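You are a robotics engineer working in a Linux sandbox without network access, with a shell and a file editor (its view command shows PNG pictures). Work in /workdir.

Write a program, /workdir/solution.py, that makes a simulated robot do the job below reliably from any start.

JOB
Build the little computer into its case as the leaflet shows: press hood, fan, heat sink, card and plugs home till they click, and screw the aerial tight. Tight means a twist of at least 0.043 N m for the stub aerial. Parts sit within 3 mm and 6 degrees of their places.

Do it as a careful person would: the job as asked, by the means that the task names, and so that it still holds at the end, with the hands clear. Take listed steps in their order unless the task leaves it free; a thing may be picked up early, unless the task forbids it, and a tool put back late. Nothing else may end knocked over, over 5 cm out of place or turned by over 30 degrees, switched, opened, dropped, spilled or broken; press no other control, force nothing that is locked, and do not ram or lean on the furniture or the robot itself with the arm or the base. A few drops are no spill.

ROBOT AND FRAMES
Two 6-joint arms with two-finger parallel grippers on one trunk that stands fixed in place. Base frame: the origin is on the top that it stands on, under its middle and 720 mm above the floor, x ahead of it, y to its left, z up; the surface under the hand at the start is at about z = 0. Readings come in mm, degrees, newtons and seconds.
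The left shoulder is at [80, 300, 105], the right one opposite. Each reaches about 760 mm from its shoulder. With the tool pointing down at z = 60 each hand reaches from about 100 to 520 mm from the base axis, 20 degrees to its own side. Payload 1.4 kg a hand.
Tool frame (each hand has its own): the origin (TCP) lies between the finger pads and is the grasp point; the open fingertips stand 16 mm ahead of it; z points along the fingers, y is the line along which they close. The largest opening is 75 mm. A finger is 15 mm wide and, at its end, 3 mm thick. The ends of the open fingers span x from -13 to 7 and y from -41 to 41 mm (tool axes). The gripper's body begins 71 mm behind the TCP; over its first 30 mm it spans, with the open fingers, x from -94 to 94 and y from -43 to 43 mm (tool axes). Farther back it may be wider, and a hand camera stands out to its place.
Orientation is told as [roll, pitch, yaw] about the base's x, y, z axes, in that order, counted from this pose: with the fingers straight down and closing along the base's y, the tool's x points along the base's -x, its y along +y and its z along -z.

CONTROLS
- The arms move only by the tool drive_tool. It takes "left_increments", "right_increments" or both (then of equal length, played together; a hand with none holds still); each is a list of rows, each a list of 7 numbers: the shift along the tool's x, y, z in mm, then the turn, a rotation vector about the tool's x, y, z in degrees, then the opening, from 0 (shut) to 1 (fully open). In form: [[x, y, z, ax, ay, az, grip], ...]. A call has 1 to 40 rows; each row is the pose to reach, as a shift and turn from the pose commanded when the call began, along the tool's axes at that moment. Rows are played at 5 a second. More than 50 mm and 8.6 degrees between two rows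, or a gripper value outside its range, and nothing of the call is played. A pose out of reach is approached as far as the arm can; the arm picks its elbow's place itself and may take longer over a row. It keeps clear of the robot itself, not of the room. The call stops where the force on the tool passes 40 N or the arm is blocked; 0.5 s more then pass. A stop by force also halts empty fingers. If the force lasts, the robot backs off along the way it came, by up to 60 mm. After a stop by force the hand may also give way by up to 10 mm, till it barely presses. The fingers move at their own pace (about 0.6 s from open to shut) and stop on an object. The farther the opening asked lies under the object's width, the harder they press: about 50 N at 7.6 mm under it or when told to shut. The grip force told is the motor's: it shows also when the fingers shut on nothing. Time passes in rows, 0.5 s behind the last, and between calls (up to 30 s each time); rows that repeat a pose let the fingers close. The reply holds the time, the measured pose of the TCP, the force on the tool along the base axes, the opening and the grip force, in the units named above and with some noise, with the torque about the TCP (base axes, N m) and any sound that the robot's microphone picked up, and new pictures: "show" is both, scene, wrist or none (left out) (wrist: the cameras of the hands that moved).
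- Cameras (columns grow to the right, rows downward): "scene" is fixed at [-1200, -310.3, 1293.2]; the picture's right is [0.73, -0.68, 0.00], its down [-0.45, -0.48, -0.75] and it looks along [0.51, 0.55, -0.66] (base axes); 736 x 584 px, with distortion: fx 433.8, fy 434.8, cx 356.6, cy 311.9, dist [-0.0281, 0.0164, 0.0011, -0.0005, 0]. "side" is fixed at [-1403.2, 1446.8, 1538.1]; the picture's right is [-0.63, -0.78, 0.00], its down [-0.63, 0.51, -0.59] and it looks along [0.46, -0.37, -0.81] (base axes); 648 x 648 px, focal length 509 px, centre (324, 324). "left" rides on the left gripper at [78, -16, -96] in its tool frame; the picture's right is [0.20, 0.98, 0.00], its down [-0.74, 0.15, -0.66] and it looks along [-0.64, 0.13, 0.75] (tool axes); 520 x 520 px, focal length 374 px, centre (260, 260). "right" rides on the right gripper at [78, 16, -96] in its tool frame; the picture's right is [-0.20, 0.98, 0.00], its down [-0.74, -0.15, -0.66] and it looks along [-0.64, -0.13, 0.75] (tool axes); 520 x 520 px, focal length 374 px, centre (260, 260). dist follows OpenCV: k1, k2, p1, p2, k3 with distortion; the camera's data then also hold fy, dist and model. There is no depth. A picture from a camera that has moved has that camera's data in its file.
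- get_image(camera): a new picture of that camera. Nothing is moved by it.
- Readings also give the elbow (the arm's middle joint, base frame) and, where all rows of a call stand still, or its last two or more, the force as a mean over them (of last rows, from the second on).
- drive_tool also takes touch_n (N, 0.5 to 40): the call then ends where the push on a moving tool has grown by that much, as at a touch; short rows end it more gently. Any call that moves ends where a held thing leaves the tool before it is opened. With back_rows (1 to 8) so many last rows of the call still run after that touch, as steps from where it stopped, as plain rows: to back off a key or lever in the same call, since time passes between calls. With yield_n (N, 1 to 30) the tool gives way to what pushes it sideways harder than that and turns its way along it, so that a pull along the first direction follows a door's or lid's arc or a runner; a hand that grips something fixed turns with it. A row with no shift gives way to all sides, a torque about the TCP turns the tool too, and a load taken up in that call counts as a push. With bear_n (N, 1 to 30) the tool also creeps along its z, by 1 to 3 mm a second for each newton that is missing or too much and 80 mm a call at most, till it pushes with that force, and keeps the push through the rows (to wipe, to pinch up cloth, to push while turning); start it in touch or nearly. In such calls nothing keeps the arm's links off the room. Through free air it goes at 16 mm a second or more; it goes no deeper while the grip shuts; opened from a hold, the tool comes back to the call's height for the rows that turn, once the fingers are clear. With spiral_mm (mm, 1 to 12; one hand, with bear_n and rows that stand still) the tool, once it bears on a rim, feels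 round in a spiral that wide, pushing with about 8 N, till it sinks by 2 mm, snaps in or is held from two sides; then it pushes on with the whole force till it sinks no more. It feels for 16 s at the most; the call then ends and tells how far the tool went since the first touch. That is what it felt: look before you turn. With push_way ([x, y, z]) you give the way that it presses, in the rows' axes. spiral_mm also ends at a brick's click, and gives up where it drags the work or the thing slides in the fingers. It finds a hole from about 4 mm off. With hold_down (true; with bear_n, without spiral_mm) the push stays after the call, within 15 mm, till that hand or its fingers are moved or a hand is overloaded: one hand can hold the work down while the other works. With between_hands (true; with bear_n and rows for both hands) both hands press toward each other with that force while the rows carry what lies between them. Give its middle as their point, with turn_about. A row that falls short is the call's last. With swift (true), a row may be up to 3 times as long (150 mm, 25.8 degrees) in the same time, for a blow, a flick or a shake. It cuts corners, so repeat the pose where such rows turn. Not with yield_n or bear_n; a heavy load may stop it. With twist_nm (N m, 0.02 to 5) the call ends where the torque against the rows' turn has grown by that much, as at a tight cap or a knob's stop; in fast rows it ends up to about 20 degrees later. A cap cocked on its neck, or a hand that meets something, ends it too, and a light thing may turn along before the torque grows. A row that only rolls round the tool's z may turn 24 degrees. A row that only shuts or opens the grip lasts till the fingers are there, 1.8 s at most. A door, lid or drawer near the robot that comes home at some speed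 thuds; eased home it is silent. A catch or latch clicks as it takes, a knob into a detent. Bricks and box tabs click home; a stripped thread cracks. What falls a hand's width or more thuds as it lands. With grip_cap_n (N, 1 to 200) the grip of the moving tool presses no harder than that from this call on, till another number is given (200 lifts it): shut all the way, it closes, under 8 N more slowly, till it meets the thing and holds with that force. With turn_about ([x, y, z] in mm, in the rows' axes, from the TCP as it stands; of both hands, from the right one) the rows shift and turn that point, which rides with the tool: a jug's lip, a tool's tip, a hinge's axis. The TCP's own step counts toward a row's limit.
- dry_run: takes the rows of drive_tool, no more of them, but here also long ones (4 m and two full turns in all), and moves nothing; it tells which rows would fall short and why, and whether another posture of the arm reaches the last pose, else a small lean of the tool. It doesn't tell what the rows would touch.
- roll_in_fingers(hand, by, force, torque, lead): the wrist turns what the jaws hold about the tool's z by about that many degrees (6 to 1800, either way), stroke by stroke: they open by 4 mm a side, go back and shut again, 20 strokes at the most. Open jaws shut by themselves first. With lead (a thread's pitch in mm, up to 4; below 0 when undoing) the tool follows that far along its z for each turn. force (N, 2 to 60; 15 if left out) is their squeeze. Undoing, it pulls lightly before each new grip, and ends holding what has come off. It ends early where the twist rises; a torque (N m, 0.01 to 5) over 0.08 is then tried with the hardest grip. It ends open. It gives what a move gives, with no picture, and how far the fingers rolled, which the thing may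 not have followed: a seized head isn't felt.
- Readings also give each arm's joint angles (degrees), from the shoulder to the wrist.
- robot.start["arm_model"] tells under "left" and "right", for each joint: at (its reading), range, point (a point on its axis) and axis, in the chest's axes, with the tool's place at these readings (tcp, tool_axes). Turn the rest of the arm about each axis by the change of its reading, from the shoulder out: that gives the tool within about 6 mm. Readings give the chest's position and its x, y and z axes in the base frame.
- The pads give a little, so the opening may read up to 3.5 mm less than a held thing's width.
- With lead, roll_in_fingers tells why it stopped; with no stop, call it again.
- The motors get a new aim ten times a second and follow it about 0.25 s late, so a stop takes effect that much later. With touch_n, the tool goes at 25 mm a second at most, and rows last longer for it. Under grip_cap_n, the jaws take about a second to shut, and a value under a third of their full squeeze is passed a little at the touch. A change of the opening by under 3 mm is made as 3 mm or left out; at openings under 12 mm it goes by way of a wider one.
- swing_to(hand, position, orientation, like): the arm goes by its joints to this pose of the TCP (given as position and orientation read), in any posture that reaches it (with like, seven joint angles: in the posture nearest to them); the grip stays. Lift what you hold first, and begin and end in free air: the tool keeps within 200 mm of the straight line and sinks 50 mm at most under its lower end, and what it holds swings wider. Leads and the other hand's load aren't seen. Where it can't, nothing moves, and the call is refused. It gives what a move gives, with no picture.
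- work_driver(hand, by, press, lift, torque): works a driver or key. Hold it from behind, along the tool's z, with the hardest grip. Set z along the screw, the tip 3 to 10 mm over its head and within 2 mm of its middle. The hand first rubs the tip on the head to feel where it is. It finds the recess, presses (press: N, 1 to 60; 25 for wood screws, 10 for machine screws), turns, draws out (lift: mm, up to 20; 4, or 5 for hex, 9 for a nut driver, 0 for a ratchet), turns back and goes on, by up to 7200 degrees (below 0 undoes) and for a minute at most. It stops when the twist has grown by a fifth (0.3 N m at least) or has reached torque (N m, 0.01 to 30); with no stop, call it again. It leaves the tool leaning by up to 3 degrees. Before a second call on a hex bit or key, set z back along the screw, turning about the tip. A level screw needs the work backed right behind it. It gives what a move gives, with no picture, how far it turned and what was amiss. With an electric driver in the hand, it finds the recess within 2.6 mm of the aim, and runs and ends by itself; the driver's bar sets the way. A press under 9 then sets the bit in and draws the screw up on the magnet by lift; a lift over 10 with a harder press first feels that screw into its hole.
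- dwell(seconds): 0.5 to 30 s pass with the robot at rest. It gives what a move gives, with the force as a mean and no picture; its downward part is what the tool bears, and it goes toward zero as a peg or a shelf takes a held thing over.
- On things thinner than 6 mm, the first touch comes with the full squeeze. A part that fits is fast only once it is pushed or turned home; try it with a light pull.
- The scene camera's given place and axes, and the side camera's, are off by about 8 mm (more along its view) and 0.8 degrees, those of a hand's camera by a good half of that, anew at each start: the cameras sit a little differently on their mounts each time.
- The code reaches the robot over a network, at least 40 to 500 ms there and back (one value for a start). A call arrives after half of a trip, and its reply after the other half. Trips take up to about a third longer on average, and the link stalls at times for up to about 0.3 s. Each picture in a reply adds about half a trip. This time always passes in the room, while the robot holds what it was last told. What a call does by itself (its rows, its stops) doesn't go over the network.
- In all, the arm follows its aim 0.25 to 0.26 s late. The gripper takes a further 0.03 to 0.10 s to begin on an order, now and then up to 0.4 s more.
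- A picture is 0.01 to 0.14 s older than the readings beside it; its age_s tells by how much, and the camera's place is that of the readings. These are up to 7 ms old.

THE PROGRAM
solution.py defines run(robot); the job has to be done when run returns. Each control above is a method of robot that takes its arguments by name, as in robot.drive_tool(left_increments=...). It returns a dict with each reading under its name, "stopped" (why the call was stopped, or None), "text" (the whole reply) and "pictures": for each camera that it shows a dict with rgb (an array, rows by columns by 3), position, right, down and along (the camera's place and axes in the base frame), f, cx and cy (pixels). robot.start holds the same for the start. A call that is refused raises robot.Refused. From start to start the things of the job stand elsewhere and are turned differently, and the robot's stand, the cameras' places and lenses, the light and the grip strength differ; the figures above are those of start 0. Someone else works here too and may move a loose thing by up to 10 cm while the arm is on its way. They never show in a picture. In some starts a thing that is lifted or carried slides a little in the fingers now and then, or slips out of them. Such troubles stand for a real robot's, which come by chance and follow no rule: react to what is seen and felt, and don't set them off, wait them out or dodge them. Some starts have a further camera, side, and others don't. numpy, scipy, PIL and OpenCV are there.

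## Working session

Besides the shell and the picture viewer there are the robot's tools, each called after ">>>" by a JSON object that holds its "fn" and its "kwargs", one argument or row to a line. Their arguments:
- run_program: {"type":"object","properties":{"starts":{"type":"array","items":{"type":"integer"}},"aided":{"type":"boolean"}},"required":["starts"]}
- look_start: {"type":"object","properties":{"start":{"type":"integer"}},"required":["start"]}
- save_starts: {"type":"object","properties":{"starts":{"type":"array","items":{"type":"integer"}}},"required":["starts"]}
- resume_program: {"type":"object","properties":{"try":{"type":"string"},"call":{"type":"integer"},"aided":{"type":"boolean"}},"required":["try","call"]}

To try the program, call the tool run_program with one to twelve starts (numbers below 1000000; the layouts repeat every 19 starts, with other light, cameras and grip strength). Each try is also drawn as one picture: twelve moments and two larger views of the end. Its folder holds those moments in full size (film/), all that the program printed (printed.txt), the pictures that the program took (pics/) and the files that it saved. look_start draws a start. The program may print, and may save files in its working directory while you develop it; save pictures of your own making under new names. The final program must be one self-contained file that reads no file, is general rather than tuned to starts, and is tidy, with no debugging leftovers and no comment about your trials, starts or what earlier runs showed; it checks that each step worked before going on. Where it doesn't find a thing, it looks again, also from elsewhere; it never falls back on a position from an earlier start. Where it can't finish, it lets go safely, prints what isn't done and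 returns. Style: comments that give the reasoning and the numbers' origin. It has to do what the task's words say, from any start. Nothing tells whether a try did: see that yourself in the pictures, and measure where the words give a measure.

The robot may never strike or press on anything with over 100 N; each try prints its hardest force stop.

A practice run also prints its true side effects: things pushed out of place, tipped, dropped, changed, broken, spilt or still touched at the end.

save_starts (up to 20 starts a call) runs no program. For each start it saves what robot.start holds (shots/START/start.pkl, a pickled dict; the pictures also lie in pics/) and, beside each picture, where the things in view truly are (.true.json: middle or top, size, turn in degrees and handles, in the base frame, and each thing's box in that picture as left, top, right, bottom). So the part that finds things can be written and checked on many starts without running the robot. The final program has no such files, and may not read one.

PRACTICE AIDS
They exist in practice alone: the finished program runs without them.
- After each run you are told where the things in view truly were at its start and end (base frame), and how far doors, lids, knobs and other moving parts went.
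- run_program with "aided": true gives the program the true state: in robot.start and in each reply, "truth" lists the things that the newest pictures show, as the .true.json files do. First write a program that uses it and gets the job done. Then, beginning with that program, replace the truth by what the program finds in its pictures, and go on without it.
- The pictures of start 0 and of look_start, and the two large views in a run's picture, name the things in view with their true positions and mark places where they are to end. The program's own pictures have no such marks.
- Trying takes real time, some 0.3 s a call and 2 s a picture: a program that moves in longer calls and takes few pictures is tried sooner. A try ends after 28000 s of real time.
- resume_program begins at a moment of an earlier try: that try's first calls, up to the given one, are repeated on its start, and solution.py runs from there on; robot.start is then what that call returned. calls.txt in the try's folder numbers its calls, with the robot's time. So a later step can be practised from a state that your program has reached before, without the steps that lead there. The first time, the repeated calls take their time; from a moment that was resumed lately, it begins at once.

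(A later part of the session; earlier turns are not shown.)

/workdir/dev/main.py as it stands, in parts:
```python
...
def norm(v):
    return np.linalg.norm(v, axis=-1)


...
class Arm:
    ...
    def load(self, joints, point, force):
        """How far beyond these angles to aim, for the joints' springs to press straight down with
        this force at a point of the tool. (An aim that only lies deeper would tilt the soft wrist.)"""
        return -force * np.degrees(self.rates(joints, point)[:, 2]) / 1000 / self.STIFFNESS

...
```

```bash
cd /workdir; grep -l "fall short" runs/0[34]*/printed.txt runs/0[34]*/verbose.txt 2>/dev/null | head -30; sed -n 185,335p src/p4_cell.py
```

```text
runs/031_start238/printed.txt
runs/031_start240/printed.txt
runs/037_start269/printed.txt
runs/038_start274/printed.txt
runs/039_start276/printed.txt
runs/039_start278/printed.txt
runs/043_start1000/printed.txt
runs/031_start238/verbose.txt
runs/031_start240/verbose.txt
runs/033_start247/verbose.txt
runs/037_start269/verbose.txt
runs/038_start274/verbose.txt
runs/039_start276/verbose.txt
runs/039_start278/verbose.txt
        # A held part shows the same side in every picture: a second look would only repeat the errors.
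        if not held or name in self.stirred and measurable:
            belief.learn(eye, name, fit, self.floor_of(name, at))
            self.stirred.discard(name)
        return True

    def look(self, side, *names):
        """Measures the parts in a new picture; returns what see tells of each."""
        picture = self.picture(side)
        return [self.see(side, picture, name) for name in names]

    def obstacles(self, but=()):
        loads = self.held.values()
        return [(PARTS[name].shape, self.belief.where(name)) for name in self.known()
                if name not in but and name not in loads] + [(TRUNK, np.eye(4))]

    def cells(self, points):
        index = np.round((points[..., :2] - self.MAP[0, 0]) / 5).astype(int)
        return tuple(np.moveaxis(np.clip(index, 0, np.subtract(self.MAP.shape[:2], 1)), -1, 0))

    def intrusion(self, points):
        """How deep the points may reach into unknown things."""
        return (self.clutter[self.cells(points)] - points[:, 2]).max()

    def is_free(self, side, way, floor, wary):
        """Whether the hand and its load keep over the floor, and 12 mm clear of all, at these joint angles."""
        moving = [(hand_shape(round(self.arms[side].opening)), np.eye(4))]
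        if self.held[side]:
            moving.append((PARTS[self.held[side]].shape, self.belief.local[self.held[side]]))
        things = self.obstacles() + [(hand_shape(75), self.belief.where(OTHER[side]))]
        for joints in way:
            tool = self.belief.tool_at(side, joints)
            for shape, local in moving:
                at = tool @ local
                points = carry(at, shape.sparse)
                if points[:, 2].min() < floor or wary and self.intrusion(points) > -10:
                    return False
                if any(gap(shape, at, other, other_at, 12) < (12 if wary else 3) for other, other_at in things):
                    return False
        return True

    def climb(self, side, joints, height, slant=False):
        """Joint angles up from these, until the tool is at this height. Far out, the wrist's
        range ends, and the tool leans."""
        way, tool = [joints], self.belief.tool_at(side, joints)
        rise = height - tool[2, 3]
        for up in np.linspace(0, rise, int(np.ceil(rise / 25)) + 1)[1:] if rise > 1 else ():
            joints = self.belief.joints_for(side, raised(tool, up, slant), joints, margin=4)
            if joints is None:
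                break
            way.append(joints)
        return way

    def leg(self, side, joints, height):
        """The climb at either end of a route. A hand leans to get into a tight or far place,
        and best leaves it along its fingers, where nothing is in the way of that."""
        if self.belief.tool_at(side, joints)[2, 2] > -0.99:
            way = self.climb(side, joints, height, slant=True)
            if self.is_free(side, way[1:], 0, True):
                return way
        return self.climb(side, joints, height)

    def route(self, side, end):
        """A way to these joint angles: up, across at the least height that is free, and down.
        It is given as the stops between which all joints move evenly."""
        arm, refusals = self.arms[side], 0
        far = norm(arm.tool[:2, 3] - arm.forward(end)[:2, 3]) > 40
        floor = self.OVERHEAD if far else 10
        for wary, height in itertools.product((True, False), range(100 if far else 40, 280, 20)):
            up, down = self.leg(side, arm.joints, height), self.leg(side, end, height)[::-1]
            if not self.is_free(side, [up[-1], down[0]], floor, wary):
                continue
            middle = (up[-1] + down[0]) / 2
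            # Straight, drawn in, further out, or by the arm's own side.
            for bend in ([], [middle + (0, -15, 8, 0, 0, 0)], [middle + (0, 12, -16, 0, 0, 0)], [np.r_[self.PARKED[:5], middle[5]]]):
                across = [up[-1]] + bend + [down[0]]
                if min(map(arm.slack, bend), default=1) > 0 and self.is_free(side, arm.through(across, 25), floor, wary):
                    # The arm runs 0.25 s behind and would cut the corners: it waits a row at each.
                    stops = up[1:] + up[1:][-1:] + across[1:] + down[:-1][:1] + down[1:]
                    if arm.passes([arm.forward(joints) for joints in arm.through([arm.aimed()] + stops)]):
                        return stops
                    refusals += 1
            if refusals > 7:
                break
        raise Trouble(f"no free way for the {side} arm")

    def play(self, side, stops, last=(), **options):
        """Moves through the stops, then plays the rows last."""
        arm = self.arms[side]
        if not arm.follow(arm.through([arm.aimed()] + stops) + list(last), **options):
            raise Trouble(f"the {side} arm was stopped: {arm.reply['stopped'] or 'out of reach'}")

    def reach(self, side, goal, lean=2.0, margin=1):
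        """Joint angles for a pose. To keep them so far from their limits, the tool may lean so much about its foot."""
        joints, aim = self.belief.joints_for(side, goal), goal
        if joints is None or self.arms[side].slack(joints) < margin - 0.5:
            joints = self.arms[side].guess(goal) if joints is None else joints
            for _ in range(2):
                joints = self.belief.joints_for(side, aim, joints, margin)
                if joints is None:
                    break
                aim = pose(carry(goal, self.foot(side)) - carry(self.belief.tool_at(side, joints), self.foot(side))) @ aim
        if joints is None or norm(diff(goal, self.belief.tool_at(side, joints))[3:]) > lean:
            raise Trouble(f"the {side} arm cannot reach {goal[:3, 3].round()}")
        return joints

    def above(self, side, goal, rise, slant):
        """Joint angles from which the hand sees the goal, and can come down to it."""
        return self.climb(side, self.reach(side, goal), max(goal[2, 3] + rise + 15, 100), slant)[-1]

    def travel(self, side, joints, **options):
        self.play(side, self.route(side, joints), [joints] * 2, **options)

    def park(self, side):
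        if np.abs(self.arms[side].joints - self.PARKED).max() > 5:
            self.travel(side, self.PARKED)

    def foot(self, side):
        """The point of the tool that comes down first: under the held part, or the fingertips."""
        return self.belief.local[self.held[side]][:3, 3] if self.held[side] else TIPS

    def land(self, side, joints, slant=False, **options):
        """A short, exact move; or a plain one, where the robot itself leaves no room for the run-up."""
        arm = self.arms[side]
        rows = arm.landing(joints, self.foot(side))
        if not arm.passes([arm.forward(q) for q in rows]):
            return self.glide(side, self.belief.tool_at(side, joints), **options)
        rise = self.belief.where(side)[2, 3] - self.belief.tool_at(side, rows[0])[2, 3]
        stops = self.climb(side, joints, self.belief.tool_at(side, joints)[2, 3] + rise, slant)[:0:-1] if rise > 15 else []
        self.play(side, stops + rows[:1], rows[1:], exact=True, **options)

    def rows_through(self, side, poses):
        arm = self.arms[side]
        way = [arm.joints]
        for goal in poses:
            joints = self.belief.joints_for(side, goal, way[-1], margin=2)
            way.append(way[-1] if joints is None else joints)
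        return list(arm.leading(np.array(way)))

    def line_to(self, side, goal, stride):
        start = self.belief.where(side)
        shift = diff(start, goal)
        count = int(np.ceil(max(norm(shift[:3]) / stride, norm(shift[3:]) / 4, 1)))
        return self.rows_through(side, [start @ step(shift * (i + 1) / count) for i in range(count)])

    def glide(self, side, goal, stride=8, **options):
        """A straight move at close quarters."""
        rows = self.line_to(side, goal, stride)
        self.play(side, rows[:1], rows[1:] + rows[-1:] * 2, **options)

    def bear(self, side, rows, **options):
```

```bash
cd /workdir; for r in 038_start274 039_start276 039_start278 037_start269; do echo == $r; grep -av '^   see\|^   sight' runs/$r/verbose.txt | grep -a -B5 -A2 "fall short" | cut -c1-420 | head -50; done
```

```text
== 038_start274
  settled hood True [ 0.3 -0.3  1.  -0.4  0.   0.2]
STATE 275 hood_done t 316.3 cpu 38.4
SWAY 0.7
PLAN fan right 34 28 table -10.6
  hover [ -2.93   1.21 -73.01   5.3  -11.46   1.11] [-0.37  1.15 -0.25 -0.12  0.69 -0.04]
   DRY right hand would fall short: row 10, 11, 12 (row 10: the arm would meet the robot's body; short by 8.0 mm and 1.0 degrees; no clear posture reaches the last pose from here)
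Trouble with the fan: the right arm would fall short.
SWAY 0.35
PLAN fan right 34 0 hood -10.0
== 039_start276
  settled heat sink True [-0.  -0.6 -0.1 -0.6  0.1  0.8]
STATE 129 heat_done t 144.5 cpu 18.4
SWAY 0.7
PLAN card right 33 0 board -8.1
  hover [  0.61  -1.4  -53.46   0.22  -0.18   1.73] [ 0.17 -0.55 -0.19 -0.11 -0.77  0.43]
   DRY right hand would fall short: row 6, 7, 8, 9 (row 6: the arm would meet the robot's body; short by 5.0 mm and 0.0 degrees; no clear posture reaches the last pose from here; it does with the tool turned by [-12.0, -9.0, 0.0] degrees about the base axes)
Trouble with the card: the right arm would fall short.
SWAY 0.7
PLAN card right 4.7 28 table -5.6
== 039_start278
SWAY 0.7
PLAN board right 25.7 35 table -7.0
  hover [  8.52   3.85 -80.03  -0.24   1.78   0.84] [ 0.45  0.65 -0.84  1.16  0.19 -0.12]
  hover [-0.01 -3.59 -2.6   0.36 -0.07  0.1 ] [-0.32 -0.18 -0.12  0.28  0.23 -0.14]
  hover [-0.81  0.27 -0.47 -0.12 -0.17 -0.22] [ 0.01 -0.08 -0.03 -0.01 -0.14 -0.18]
   DRY right hand would fall short: row 1, 2, 3, 4, 5 (row 1: the arm would meet the robot's body; short by 12.0 mm and 2.0 degrees; no clear posture reaches the last pose from here)
Trouble with the board: the right arm would fall short.
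SWAY 0.7
SWAY 0.35
PLAN board left 25.7 20 base -11.0
  hover [ -4.78  -2.54 -63.59   0.08  -1.75   0.04] [ 0.18  0.4   0.13 -0.25 -0.25  0.09]
   DRY left hand would fall short: row 5, 6, 7, 8, 9, 10 (row 5: the arm would meet the robot's body; short by 5.0 mm and 0.0 degrees; no clear posture reaches the last pose from here)
Trouble with the board: the left arm would fall short.
SWAY 0.35
PLAN board right 16 10 table -10.2
== 037_start269
STATE 49 surveyed t 62.6 cpu 14.0
DRAG heat sink left 35 [ 52. -30.   0.]
  hover [  9.99   2.2  -78.04  -0.46   1.68  -0.56] [ 0.2   0.07  0.18  0.49 -0.24 -0.16]
  hover [-3.43  6.2  -2.22 -0.82 -0.39 -0.19] [-0.32 -0.   -0.77  0.34  0.48 -0.07]
   DRY left hand would fall short: row 1, 2 (row 1: the arm would meet the other arm; short by 4.0 mm and 1.0 degrees; no clear posture reaches the last pose from here; it does with the tool turned by [0.0, 12.0, -8.0] degrees about the base axes)
the left arm would fall short
heat sink ([133.0, -240.0, 9.0], 24.0, 0) ([133.0, -240.0, 9.0], 24.0, 0) [ 132. -243.    9.] 35 5
DRAG fan left 0 [-30.  52.   0.]
```

```bash
cd /workdir; cat src/p6_plan.py
```

```text
# ---------------------------------------------------------------------------------------------
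# Choosing a hand and a hold.

@dataclass(eq=False)
class Hold:
    side: str
    grasp: np.ndarray  # the tool in the part's frame
    width: float
    flaw: float = 0.0  # what speaks against it in itself

    @property
    def lean(self):
        """The angle between the fingers and the part's way down."""
        return 180 - tilt_of(self.grasp)

    def hand(self, spare=0):
        return hand_shape(min(round(self.width + spare), 75))


@dataclass
class Plan:
    merit: float
    hold: Hold
    host: str         # what the part is put on ...
    seat: np.ndarray  # ... and where


class Planner(Seeker):
    EASY = 12.0   # the slack that leaves nothing to wish for, where a part has to be lined up
    SPARE = 14    # how much wider than a part the fingers open to take it
    HOVER = 4.5   # how far over its pins, socket or stud a part is lined up
    LEANING = 0.2  # the ease that a degree of lean costs, in taking and again in pressing
    # A closer look may change the joints' angles by up to this much; the arm should have room for most of it.
    SWAY = np.array([(a, 0, 0, 0, b, 0) for a in (1.3, -1.3) for b in (2.5, -2.5)]
                    + [(0, 1.3, 2, 2.5, 0, 0), (0, -1.3, 2, 2.5, 0, 0), (0, 1.3, -2, -2.5, 0, 0)])

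    def __init__(self, robot):
        super().__init__(robot)
        self.hold = None  # the last one that was taken
        self.failed = []  # the holds that went wrong with the present part

    def holds(self, part):
        # Beyond 35 degrees of lean the gripper's body or its camera would come down on the table.
        # Short of that, a hold 4 mm higher may get them over a neighbour.
        leans = [(0, 0)] + [(sign * lean, up) for lean, up in ((10, 0), (20, 0), (28, 0), (35, 0), (26, 4), (30, 4)) for sign in (1, -1)]
        for side, (x, y, z, yaw, width), flip, (lean, up) in itertools.product(self.arms, part.holds, HALVES, leans):
            # A leaning finger's end dips by half its width times the sine.
            tips = flat(x, y, z + up + 6.3 * abs(np.sin(np.radians(lean))), yaw + flip)
            yield Hold(side, tips @ DOWN @ pose(turn=(0, lean, 0)) @ pose(-TIPS), width, flaw=up)

    def rescues(self, part, at):
        """The holds from any side, for a part that lies at this pose. Low ones just touch what it lies on."""
        floor = part.shape.heights(at)[0] - 0.5
        for (x, y, z, yaw, width), flip, lean in itertools.product(part.holds, HALVES, range(-175, 180, 7)):
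            tool = at @ flat(x, y, z + 6, yaw + flip) @ DOWN @ pose(turn=(0, lean, 0)) @ pose(-PADS)
            sunk = max(floor - carry(tool, TIPS + level(oblong(12.6, width + self.SPARE), 0, 0))[:, 2].min(), 0)
            holds = [Hold(side, inv(at) @ raised(tool, sunk), width) for side in self.arms]
            hand = holds[0].hand(self.SPARE)
            if tilt_of(tool) > 125 and sunk < 8 and gap(hand, holds[0].grasp, part.shape, np.eye(4), 2) > 1:
                yield from holds

    def present_hold(self):
        return Hold(self.hold.side, inv(self.belief.local[self.held[self.hold.side]]), self.hold.width)

    def blame(self, hold):
        """What speaks against a hold: its flaw, its lean, and that it or one like it has gone wrong."""
        likes = [norm(diff(old.grasp, hold.grasp)[3:]) for old in self.failed if old.side == hold.side]
        return hold.flaw + self.LEANING * hold.lean + np.interp(likes, (0, 40), (7, 0)).sum()

    def ease(self, part, hold, at, rise, spare, enough=6.0):
        """How well the hand stands with the part at this pose, and rise over it: 0 at best, and minus
        infinity where it cannot. It wants enough slack in each joint (degrees) and half as much room (mm)."""
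        arm, tool, least = self.arms[hold.side], at @ hold.grasp, enough
        hands = hold.hand(), hold.hand(spare)
        if hands[1].heights(tool)[0] < min(part.shape.heights(at)[0], 0) - 1.5:
            return -np.inf
        for up in (rise, 0):
            joints = self.belief.joints_for(hold.side, raised(tool, up))
            least = min(least, arm.slack(joints) - 1)
            if least <= 0:
                return -np.inf
        least = min(least, (158 - joints[2]) / 3)  # a tightly folded arm is near its own stand
        least = min(least, 2 * min(gap(hand, tool, *other, 8) for other in self.obstacles([part.name]) for hand in hands) - 1)
        # The map takes shadows for things too, so it only speaks against a pose, and rules none out.
        return least - enough - 0.4 * max(self.intrusion(carry(tool, hands[1].sparse)) + 8, 0) if least > 0 else -np.inf

    def hidden(self, part, hold, at):
        """The share of the held part that other things hide from the hand's camera at this pose."""
        eye, points = (at @ hold.grasp @ self.belief.local[hold.side + " eye"])[:3, 3], carry(at, part.shape.sparse)
        return np.any([other.hides(carry(inv(m), eye), carry(inv(m), points)) for other, m in self.obstacles([part.name])], 0).mean()

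    def is_loose(self, part):
        return self.belief.parent[part.name] == "table"

    def clearing(self, part, hold, at):
        """How far the hand must rise from a hold for its fingers to be 8 mm over the part at this pose."""
        return part.shape.heights(at)[1] + 8 - carry(at @ hold.grasp, TIPS)[2]

    def gets_there(self, hold, at, rise, slant, sway):
        """Asks the arm whether it can come to work on a part at this pose, and from rise over it.
        Only the arm knows how near it comes to its own stand, the mast and the other arm."""
        side, arm, goal = hold.side, self.arms[hold.side], at @ hold.grasp

        def passes(stops, way=()):
            return arm.passes([arm.forward(q) for q in arm.through([arm.aimed()] + stops, 150, 25) + list(way)])

        try:
            top, hover = self.above(side, goal, rise, slant), self.reach(side, raised(goal, rise, slant), 25, 5)
            way = np.vstack([hover, hover + sway * self.SWAY, self.reach(side, goal) + sway * self.SWAY])
            way = np.clip(way, arm.limits[0] + 1, arm.limits[1] - 1)
            # A route takes long to find, so first the straight way is tried, if it is open.
            return (passes([top], way) or not passes([top])) and passes(self.route(side, top), way)
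        except Trouble:
            return False

    def takes(self, part):
        """The holds by which the part can be taken as it stands, with their merits, the best first."""
        if part.name in self.held.values():
            return [(0.0, self.present_hold())]
        at = self.belief.where(part.name)
        holds = self.rescues(part, at) if part.name in self.fallen else self.holds(part)
        takes = [(self.ease(part, hold, at, 20, self.SPARE) - self.blame(hold), hold) for hold in holds]
        return sorted((take for take in takes if take[0] > -np.inf), key=lambda take: -take[0])

    def seatings(self, part, takes):
        """The plans that put the part in its place by one of these holds, the best first."""
        plans = []
        for (merit, hold), turn in itertools.product([take for take in takes if take[1].lean < 38], part.turns):
            seat = flat(*part.seat, turn)
            ease = self.ease(part, hold, self.belief.where(part.host) @ seat, part.clear, 6, self.EASY)
            if ease > -np.inf:
                hidden = self.hidden(part, hold, self.belief.where(part.host) @ flat(z=part.clear) @ seat)
                plans.append(Plan(merit + ease - self.LEANING * hold.lean - 20 * hidden, hold, part.host, seat))
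        return sorted(plans, key=lambda plan: -plan.merit)

    def rest_for(self, part, hold):
        """The most upright attitude in which this hold can set the part on the table. None if, let go
        so, it would not tip onto its foot, or from upside down at least onto its side."""
        shape, tilt = part.shape, tilt_of(self.belief.where(part.name))
        foot = np.abs(shape.points[shape.points[:, 2] < 0.5, :2]).max(0).min()
        most = 0.7 * np.degrees(np.arctan2(foot, shape.middle[2])) if tilt < 103 else min(tilt - 15, 110)
        for angle in sorted(range(-180, 180, 3), key=abs):
            at = shape.resting(pose(turn=angle * hold.grasp[:3, 1]))
            if abs(angle) > most and part.name not in self.held.values():
                break
            if hold.hand(7).heights(at @ hold.grasp)[0] > -1:
                return at
        return None

    def free_spots(self, part, rest):
        """Places and yaws on the table with 15 mm of bare table round the part resting so, the nearest first."""
        things, spots = self.obstacles([part.name]), dots(range(120, 461, 30), np.arange(*self.span(40), 30))
        spots = spots[norm(np.abs(spots) - (60, 300)) > 170]
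        size = np.ptp(carry(rest, part.shape.points), axis=0) + 30
        floor = level(dots(*(np.linspace(-s / 2, s / 2, int(s / 8) + 2) for s in size[:2])), (0, 0), 0)
        for spot, yaw in itertools.product(spots[np.argsort(norm(spots - self.middle_of(part.name)[:2]))], range(0, 360, 30)):
            at = flat(*spot, 0, yaw)
            if self.intrusion(carry(at, floor)) < 0 and all(gap(part.shape, at @ rest, *other, 20) >= 20 for other in things):
                yield at

    def relays(self, part, firsts, seconds, rest):
        """Plans that set the part down by one of the first holds, where it comes to rest so that
        one of the second holds can take it; each with that hold and pose. They come as the spots do, the
        easy ones at once and the others at the end."""
        others = []
        for spot in self.free_spots(part, rest) if firsts and seconds else ():
            puts = [(self.ease(part, hold, spot @ at, 25, 7), merit, hold, spot @ at) for merit, hold, at in firsts]
            puts = [put for put in puts if put[0] > -5]
            takes = [(self.ease(part, hold, spot @ rest, 20, self.SPARE), merit, hold) for merit, hold in seconds if puts]
            for (put, merit, hold, at), (take, second_merit, second) in itertools.product(puts, takes):
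                relay = Plan(merit + put + take + second_merit, hold, "table", at), second, spot @ rest
                if relay[0].merit > firsts[0][0] + seconds[0][0] - 1:
                    yield relay
                elif take > -5:
                    others.append(relay)
        yield from sorted(others, key=lambda other: -other[0].merit)

    def best_plan(self, part, sway):
        """A wrist rolls only 118 degrees each way, so a part that fits one way round may have to be
        set down and taken again; that is also worth it for much more ease. A fallen part is taken
        with a lean toward its top and set down with the opposite lean, which turns it by up to 90 degrees."""
        here = self.belief.where(part.name)

        @functools.cache
        def can_take(hold):
            return self.held[hold.side] or self.gets_there(hold, here, self.clearing(part, hold, here), self.is_loose(part), sway)

        def can_put(plan):
            return self.gets_there(plan.hold, self.belief.where(plan.host) @ plan.seat, part.clear, False, sway)

        def first(count, items, test):
            return list(itertools.islice(filter(test, items), count))

        takes = self.takes(part)
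        direct = next((plan for plan in self.seatings(part, takes) if can_take(plan.hold) and can_put(plan)), None)
        if direct and (direct.merit > -10 or part.name in IN_HOLDER):
            return direct
        rest, seconds = part.shape.resting(np.eye(4)), []
        firsts = first(3, (take + (self.rest_for(part, take[1]),) for take in takes), lambda take: take[2] is not None and can_take(take[1]))
        if firsts:
            seatings = self.seatings(part, [(-self.blame(hold), hold) for hold in self.holds(part)])
            seconds = [(plan.merit, plan.hold) for plan in first(4, seatings, can_put)]
        elif part.name in self.fallen:  # no hand can lean far enough here, so it is laid elsewhere first
            rest = part.shape.resting(here)
            firsts = first(3, (take + (rest,) for take in takes), lambda take: can_take(take[1]))
            rescues = [hold for hold in self.rescues(part, rest) if hold.hand().heights(rest @ hold.grasp)[0] > -1.5]
            rescues.sort(key=lambda hold: hold.lean)
            seconds = [(0.0, hold) for hold in first(8, rescues, lambda hold: self.rest_for(part, hold) is not None)]
        for relay, second, at in itertools.islice(self.relays(part, firsts, seconds, rest), 40):
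            if direct and relay.merit < direct.merit + 4:
                break
            if can_put(relay) and self.gets_there(second, at, self.clearing(part, second, at), True, sway):
                return relay
        return direct

    def choose(self, part):
        for side in self.arms:
            self.park(side)
        best = None
        for sway, cost in ((0.7, 0), (0.35, 3), (0.1, 7)):
            plan = self.best_plan(part, sway)
            if plan and (not best or plan.merit - cost > best.merit):
                best = Plan(plan.merit - cost, plan.hold, plan.host, plan.seat)
                print("SWAY", sway)  #D
            if best and best.merit > -12 - cost:
                break
        return best

    def choose_drag(self, part):
        """A hold with the fingertips on top of the part, and a shift toward open table. None if there is none."""
        at, things, options = self.belief.where(part.name), self.obstacles([part.name]), []
        top = flat(*self.middle_of(part.name)[:2], part.shape.heights(at)[1] + 1)

        def room(shift):
            there = pose(shift) @ at
            return min(gap(part.shape, there, *thing, 60) for thing in things) - 2 * max(self.intrusion(carry(there, part.shape.sparse)), 0)

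        shifts = [shift for shift in level(circle(120, 12), 0, 0) if min(room(shift / 4), room(shift / 2)) > min(room(0 * shift), 5) - 1]
        for side, yaw, lean in itertools.product(self.arms, range(0, 360, 30), (0, 20, -20, 35, -35)):
            hold = Hold(side, inv(at) @ top @ flat(yaw=yaw) @ DOWN @ pose(turn=(0, lean, 0)) @ pose(-TIPS), 0)
            merit = self.ease(part, hold, at, 20, 0) - self.blame(hold)
            for shift in shifts if merit > -np.inf else ():
                eases = [self.ease(part, hold, pose(shift * share) @ at, 20, 0) for share in (0.5, 1)]
                options.append((merit + min(eases) + room(shift) / 4, hold, shift))
        for merit, hold, shift in sorted(options, key=lambda option: -option[0])[:30]:
            if merit > -np.inf and all(self.gets_there(hold, pose(shift * share) @ at, 10, True, 0.35) for share in (0, 1)):
                return hold, shift
        return None
```

```bash
cd /workdir; ls runs/043_start1005/pics | wc -l; ls runs/043_start1005/pics | tail -8; cat runs/043_start1005/pics/$(ls runs/043_start1005/pics | grep json | tail -1) | head -c 1200; ls runs/043_start1005/film; du -sh runs; df -h /workdir | tail -1
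```

```text
290
567_right.json
567_right.png
569_right.json
569_right.png
574_right.json
574_right.png
577_right.json
577_right.png
{"position": [350.3, 10.7, 209.5], "right": [-0.3762, -0.9226, -0.0856], "down": [-0.7846, 0.268, 0.5592], "along": [-0.4929, 0.2775, -0.8247], "f": 373.7, "cx": 260.0, "cy": 260.0, "age_s": 0.084}00_0s.png
01_27s.png
02_60s.png
03_91s.png
04_117s.png
05_145s.png
06_184s.png
07_233s.png
08_289s.png
09_388s.png
10_484s.png
11_590s.png
31G	runs
/dev/vda        252G   33G   49G  41% /
```

```bash
cd /workdir; cat > dev/visits.py <<'E'
"""python visits.py out.png RUN:x,y ... : the last picture of each visit to the base, cropped round it"""
import sys,glob,json,numpy as np,cv2
rows=[]
for a in sys.argv[2:]:
    run,xy=a.split(':'); b=np.array([*map(float,xy.split(',')),30.])
    groups=[];on=False
    for f in sorted(glob.glob(f'/workdir/runs/{run}/pics/*.json'),key=lambda f:int(f.split('/')[-1].split('_')[0])):
        if 'scene' in f or 'side' in f: continue
        c=json.load(open(f)); d=b-np.array(c['position']); z=d@c['along']
        u,v=(c['cx']+c['f']*d@c['right']/z,c['cy']+c['f']*d@c['down']/z) if z>0 else (-1,-1)
        ok=np.linalg.norm(d)<230 and 150<u<370 and 90<v<400
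        if ok:
            if not on: groups.append([])
            groups[-1].append((f,u,v))
        on=ok
    groups=[g for g in groups if len(g)>3]
    tiles=[]
    for g in groups[:9]:
        f,u,v=g[-1]; im=cv2.imread(f.replace('.json','.png'))
        im=cv2.copyMakeBorder(im,150,150,150,150,0); im=im[int(v):int(v)+300,int(u):int(u)+300]
        im=cv2.resize((255*(im/255.)**0.7).astype('uint8'),(220,220),interpolation=cv2.INTER_AREA)
        cv2.putText(im,run[9:]+' '+f.split('/')[-1][:4],(2,12),0,0.4,(0,255,255)); tiles.append(im)
    tiles+=[np.zeros((220,220,3),'uint8')]*(9-len(tiles)); rows.append(np.hstack(tiles))
cv2.imwrite(sys.argv[1],np.vstack(rows))
E
python dev/visits.py /tmp/a.png 043_start1000:183,33 043_start1001:260,138 043_start1005:319,64 043_start1011:152,-57
```

```text
(no output)
```

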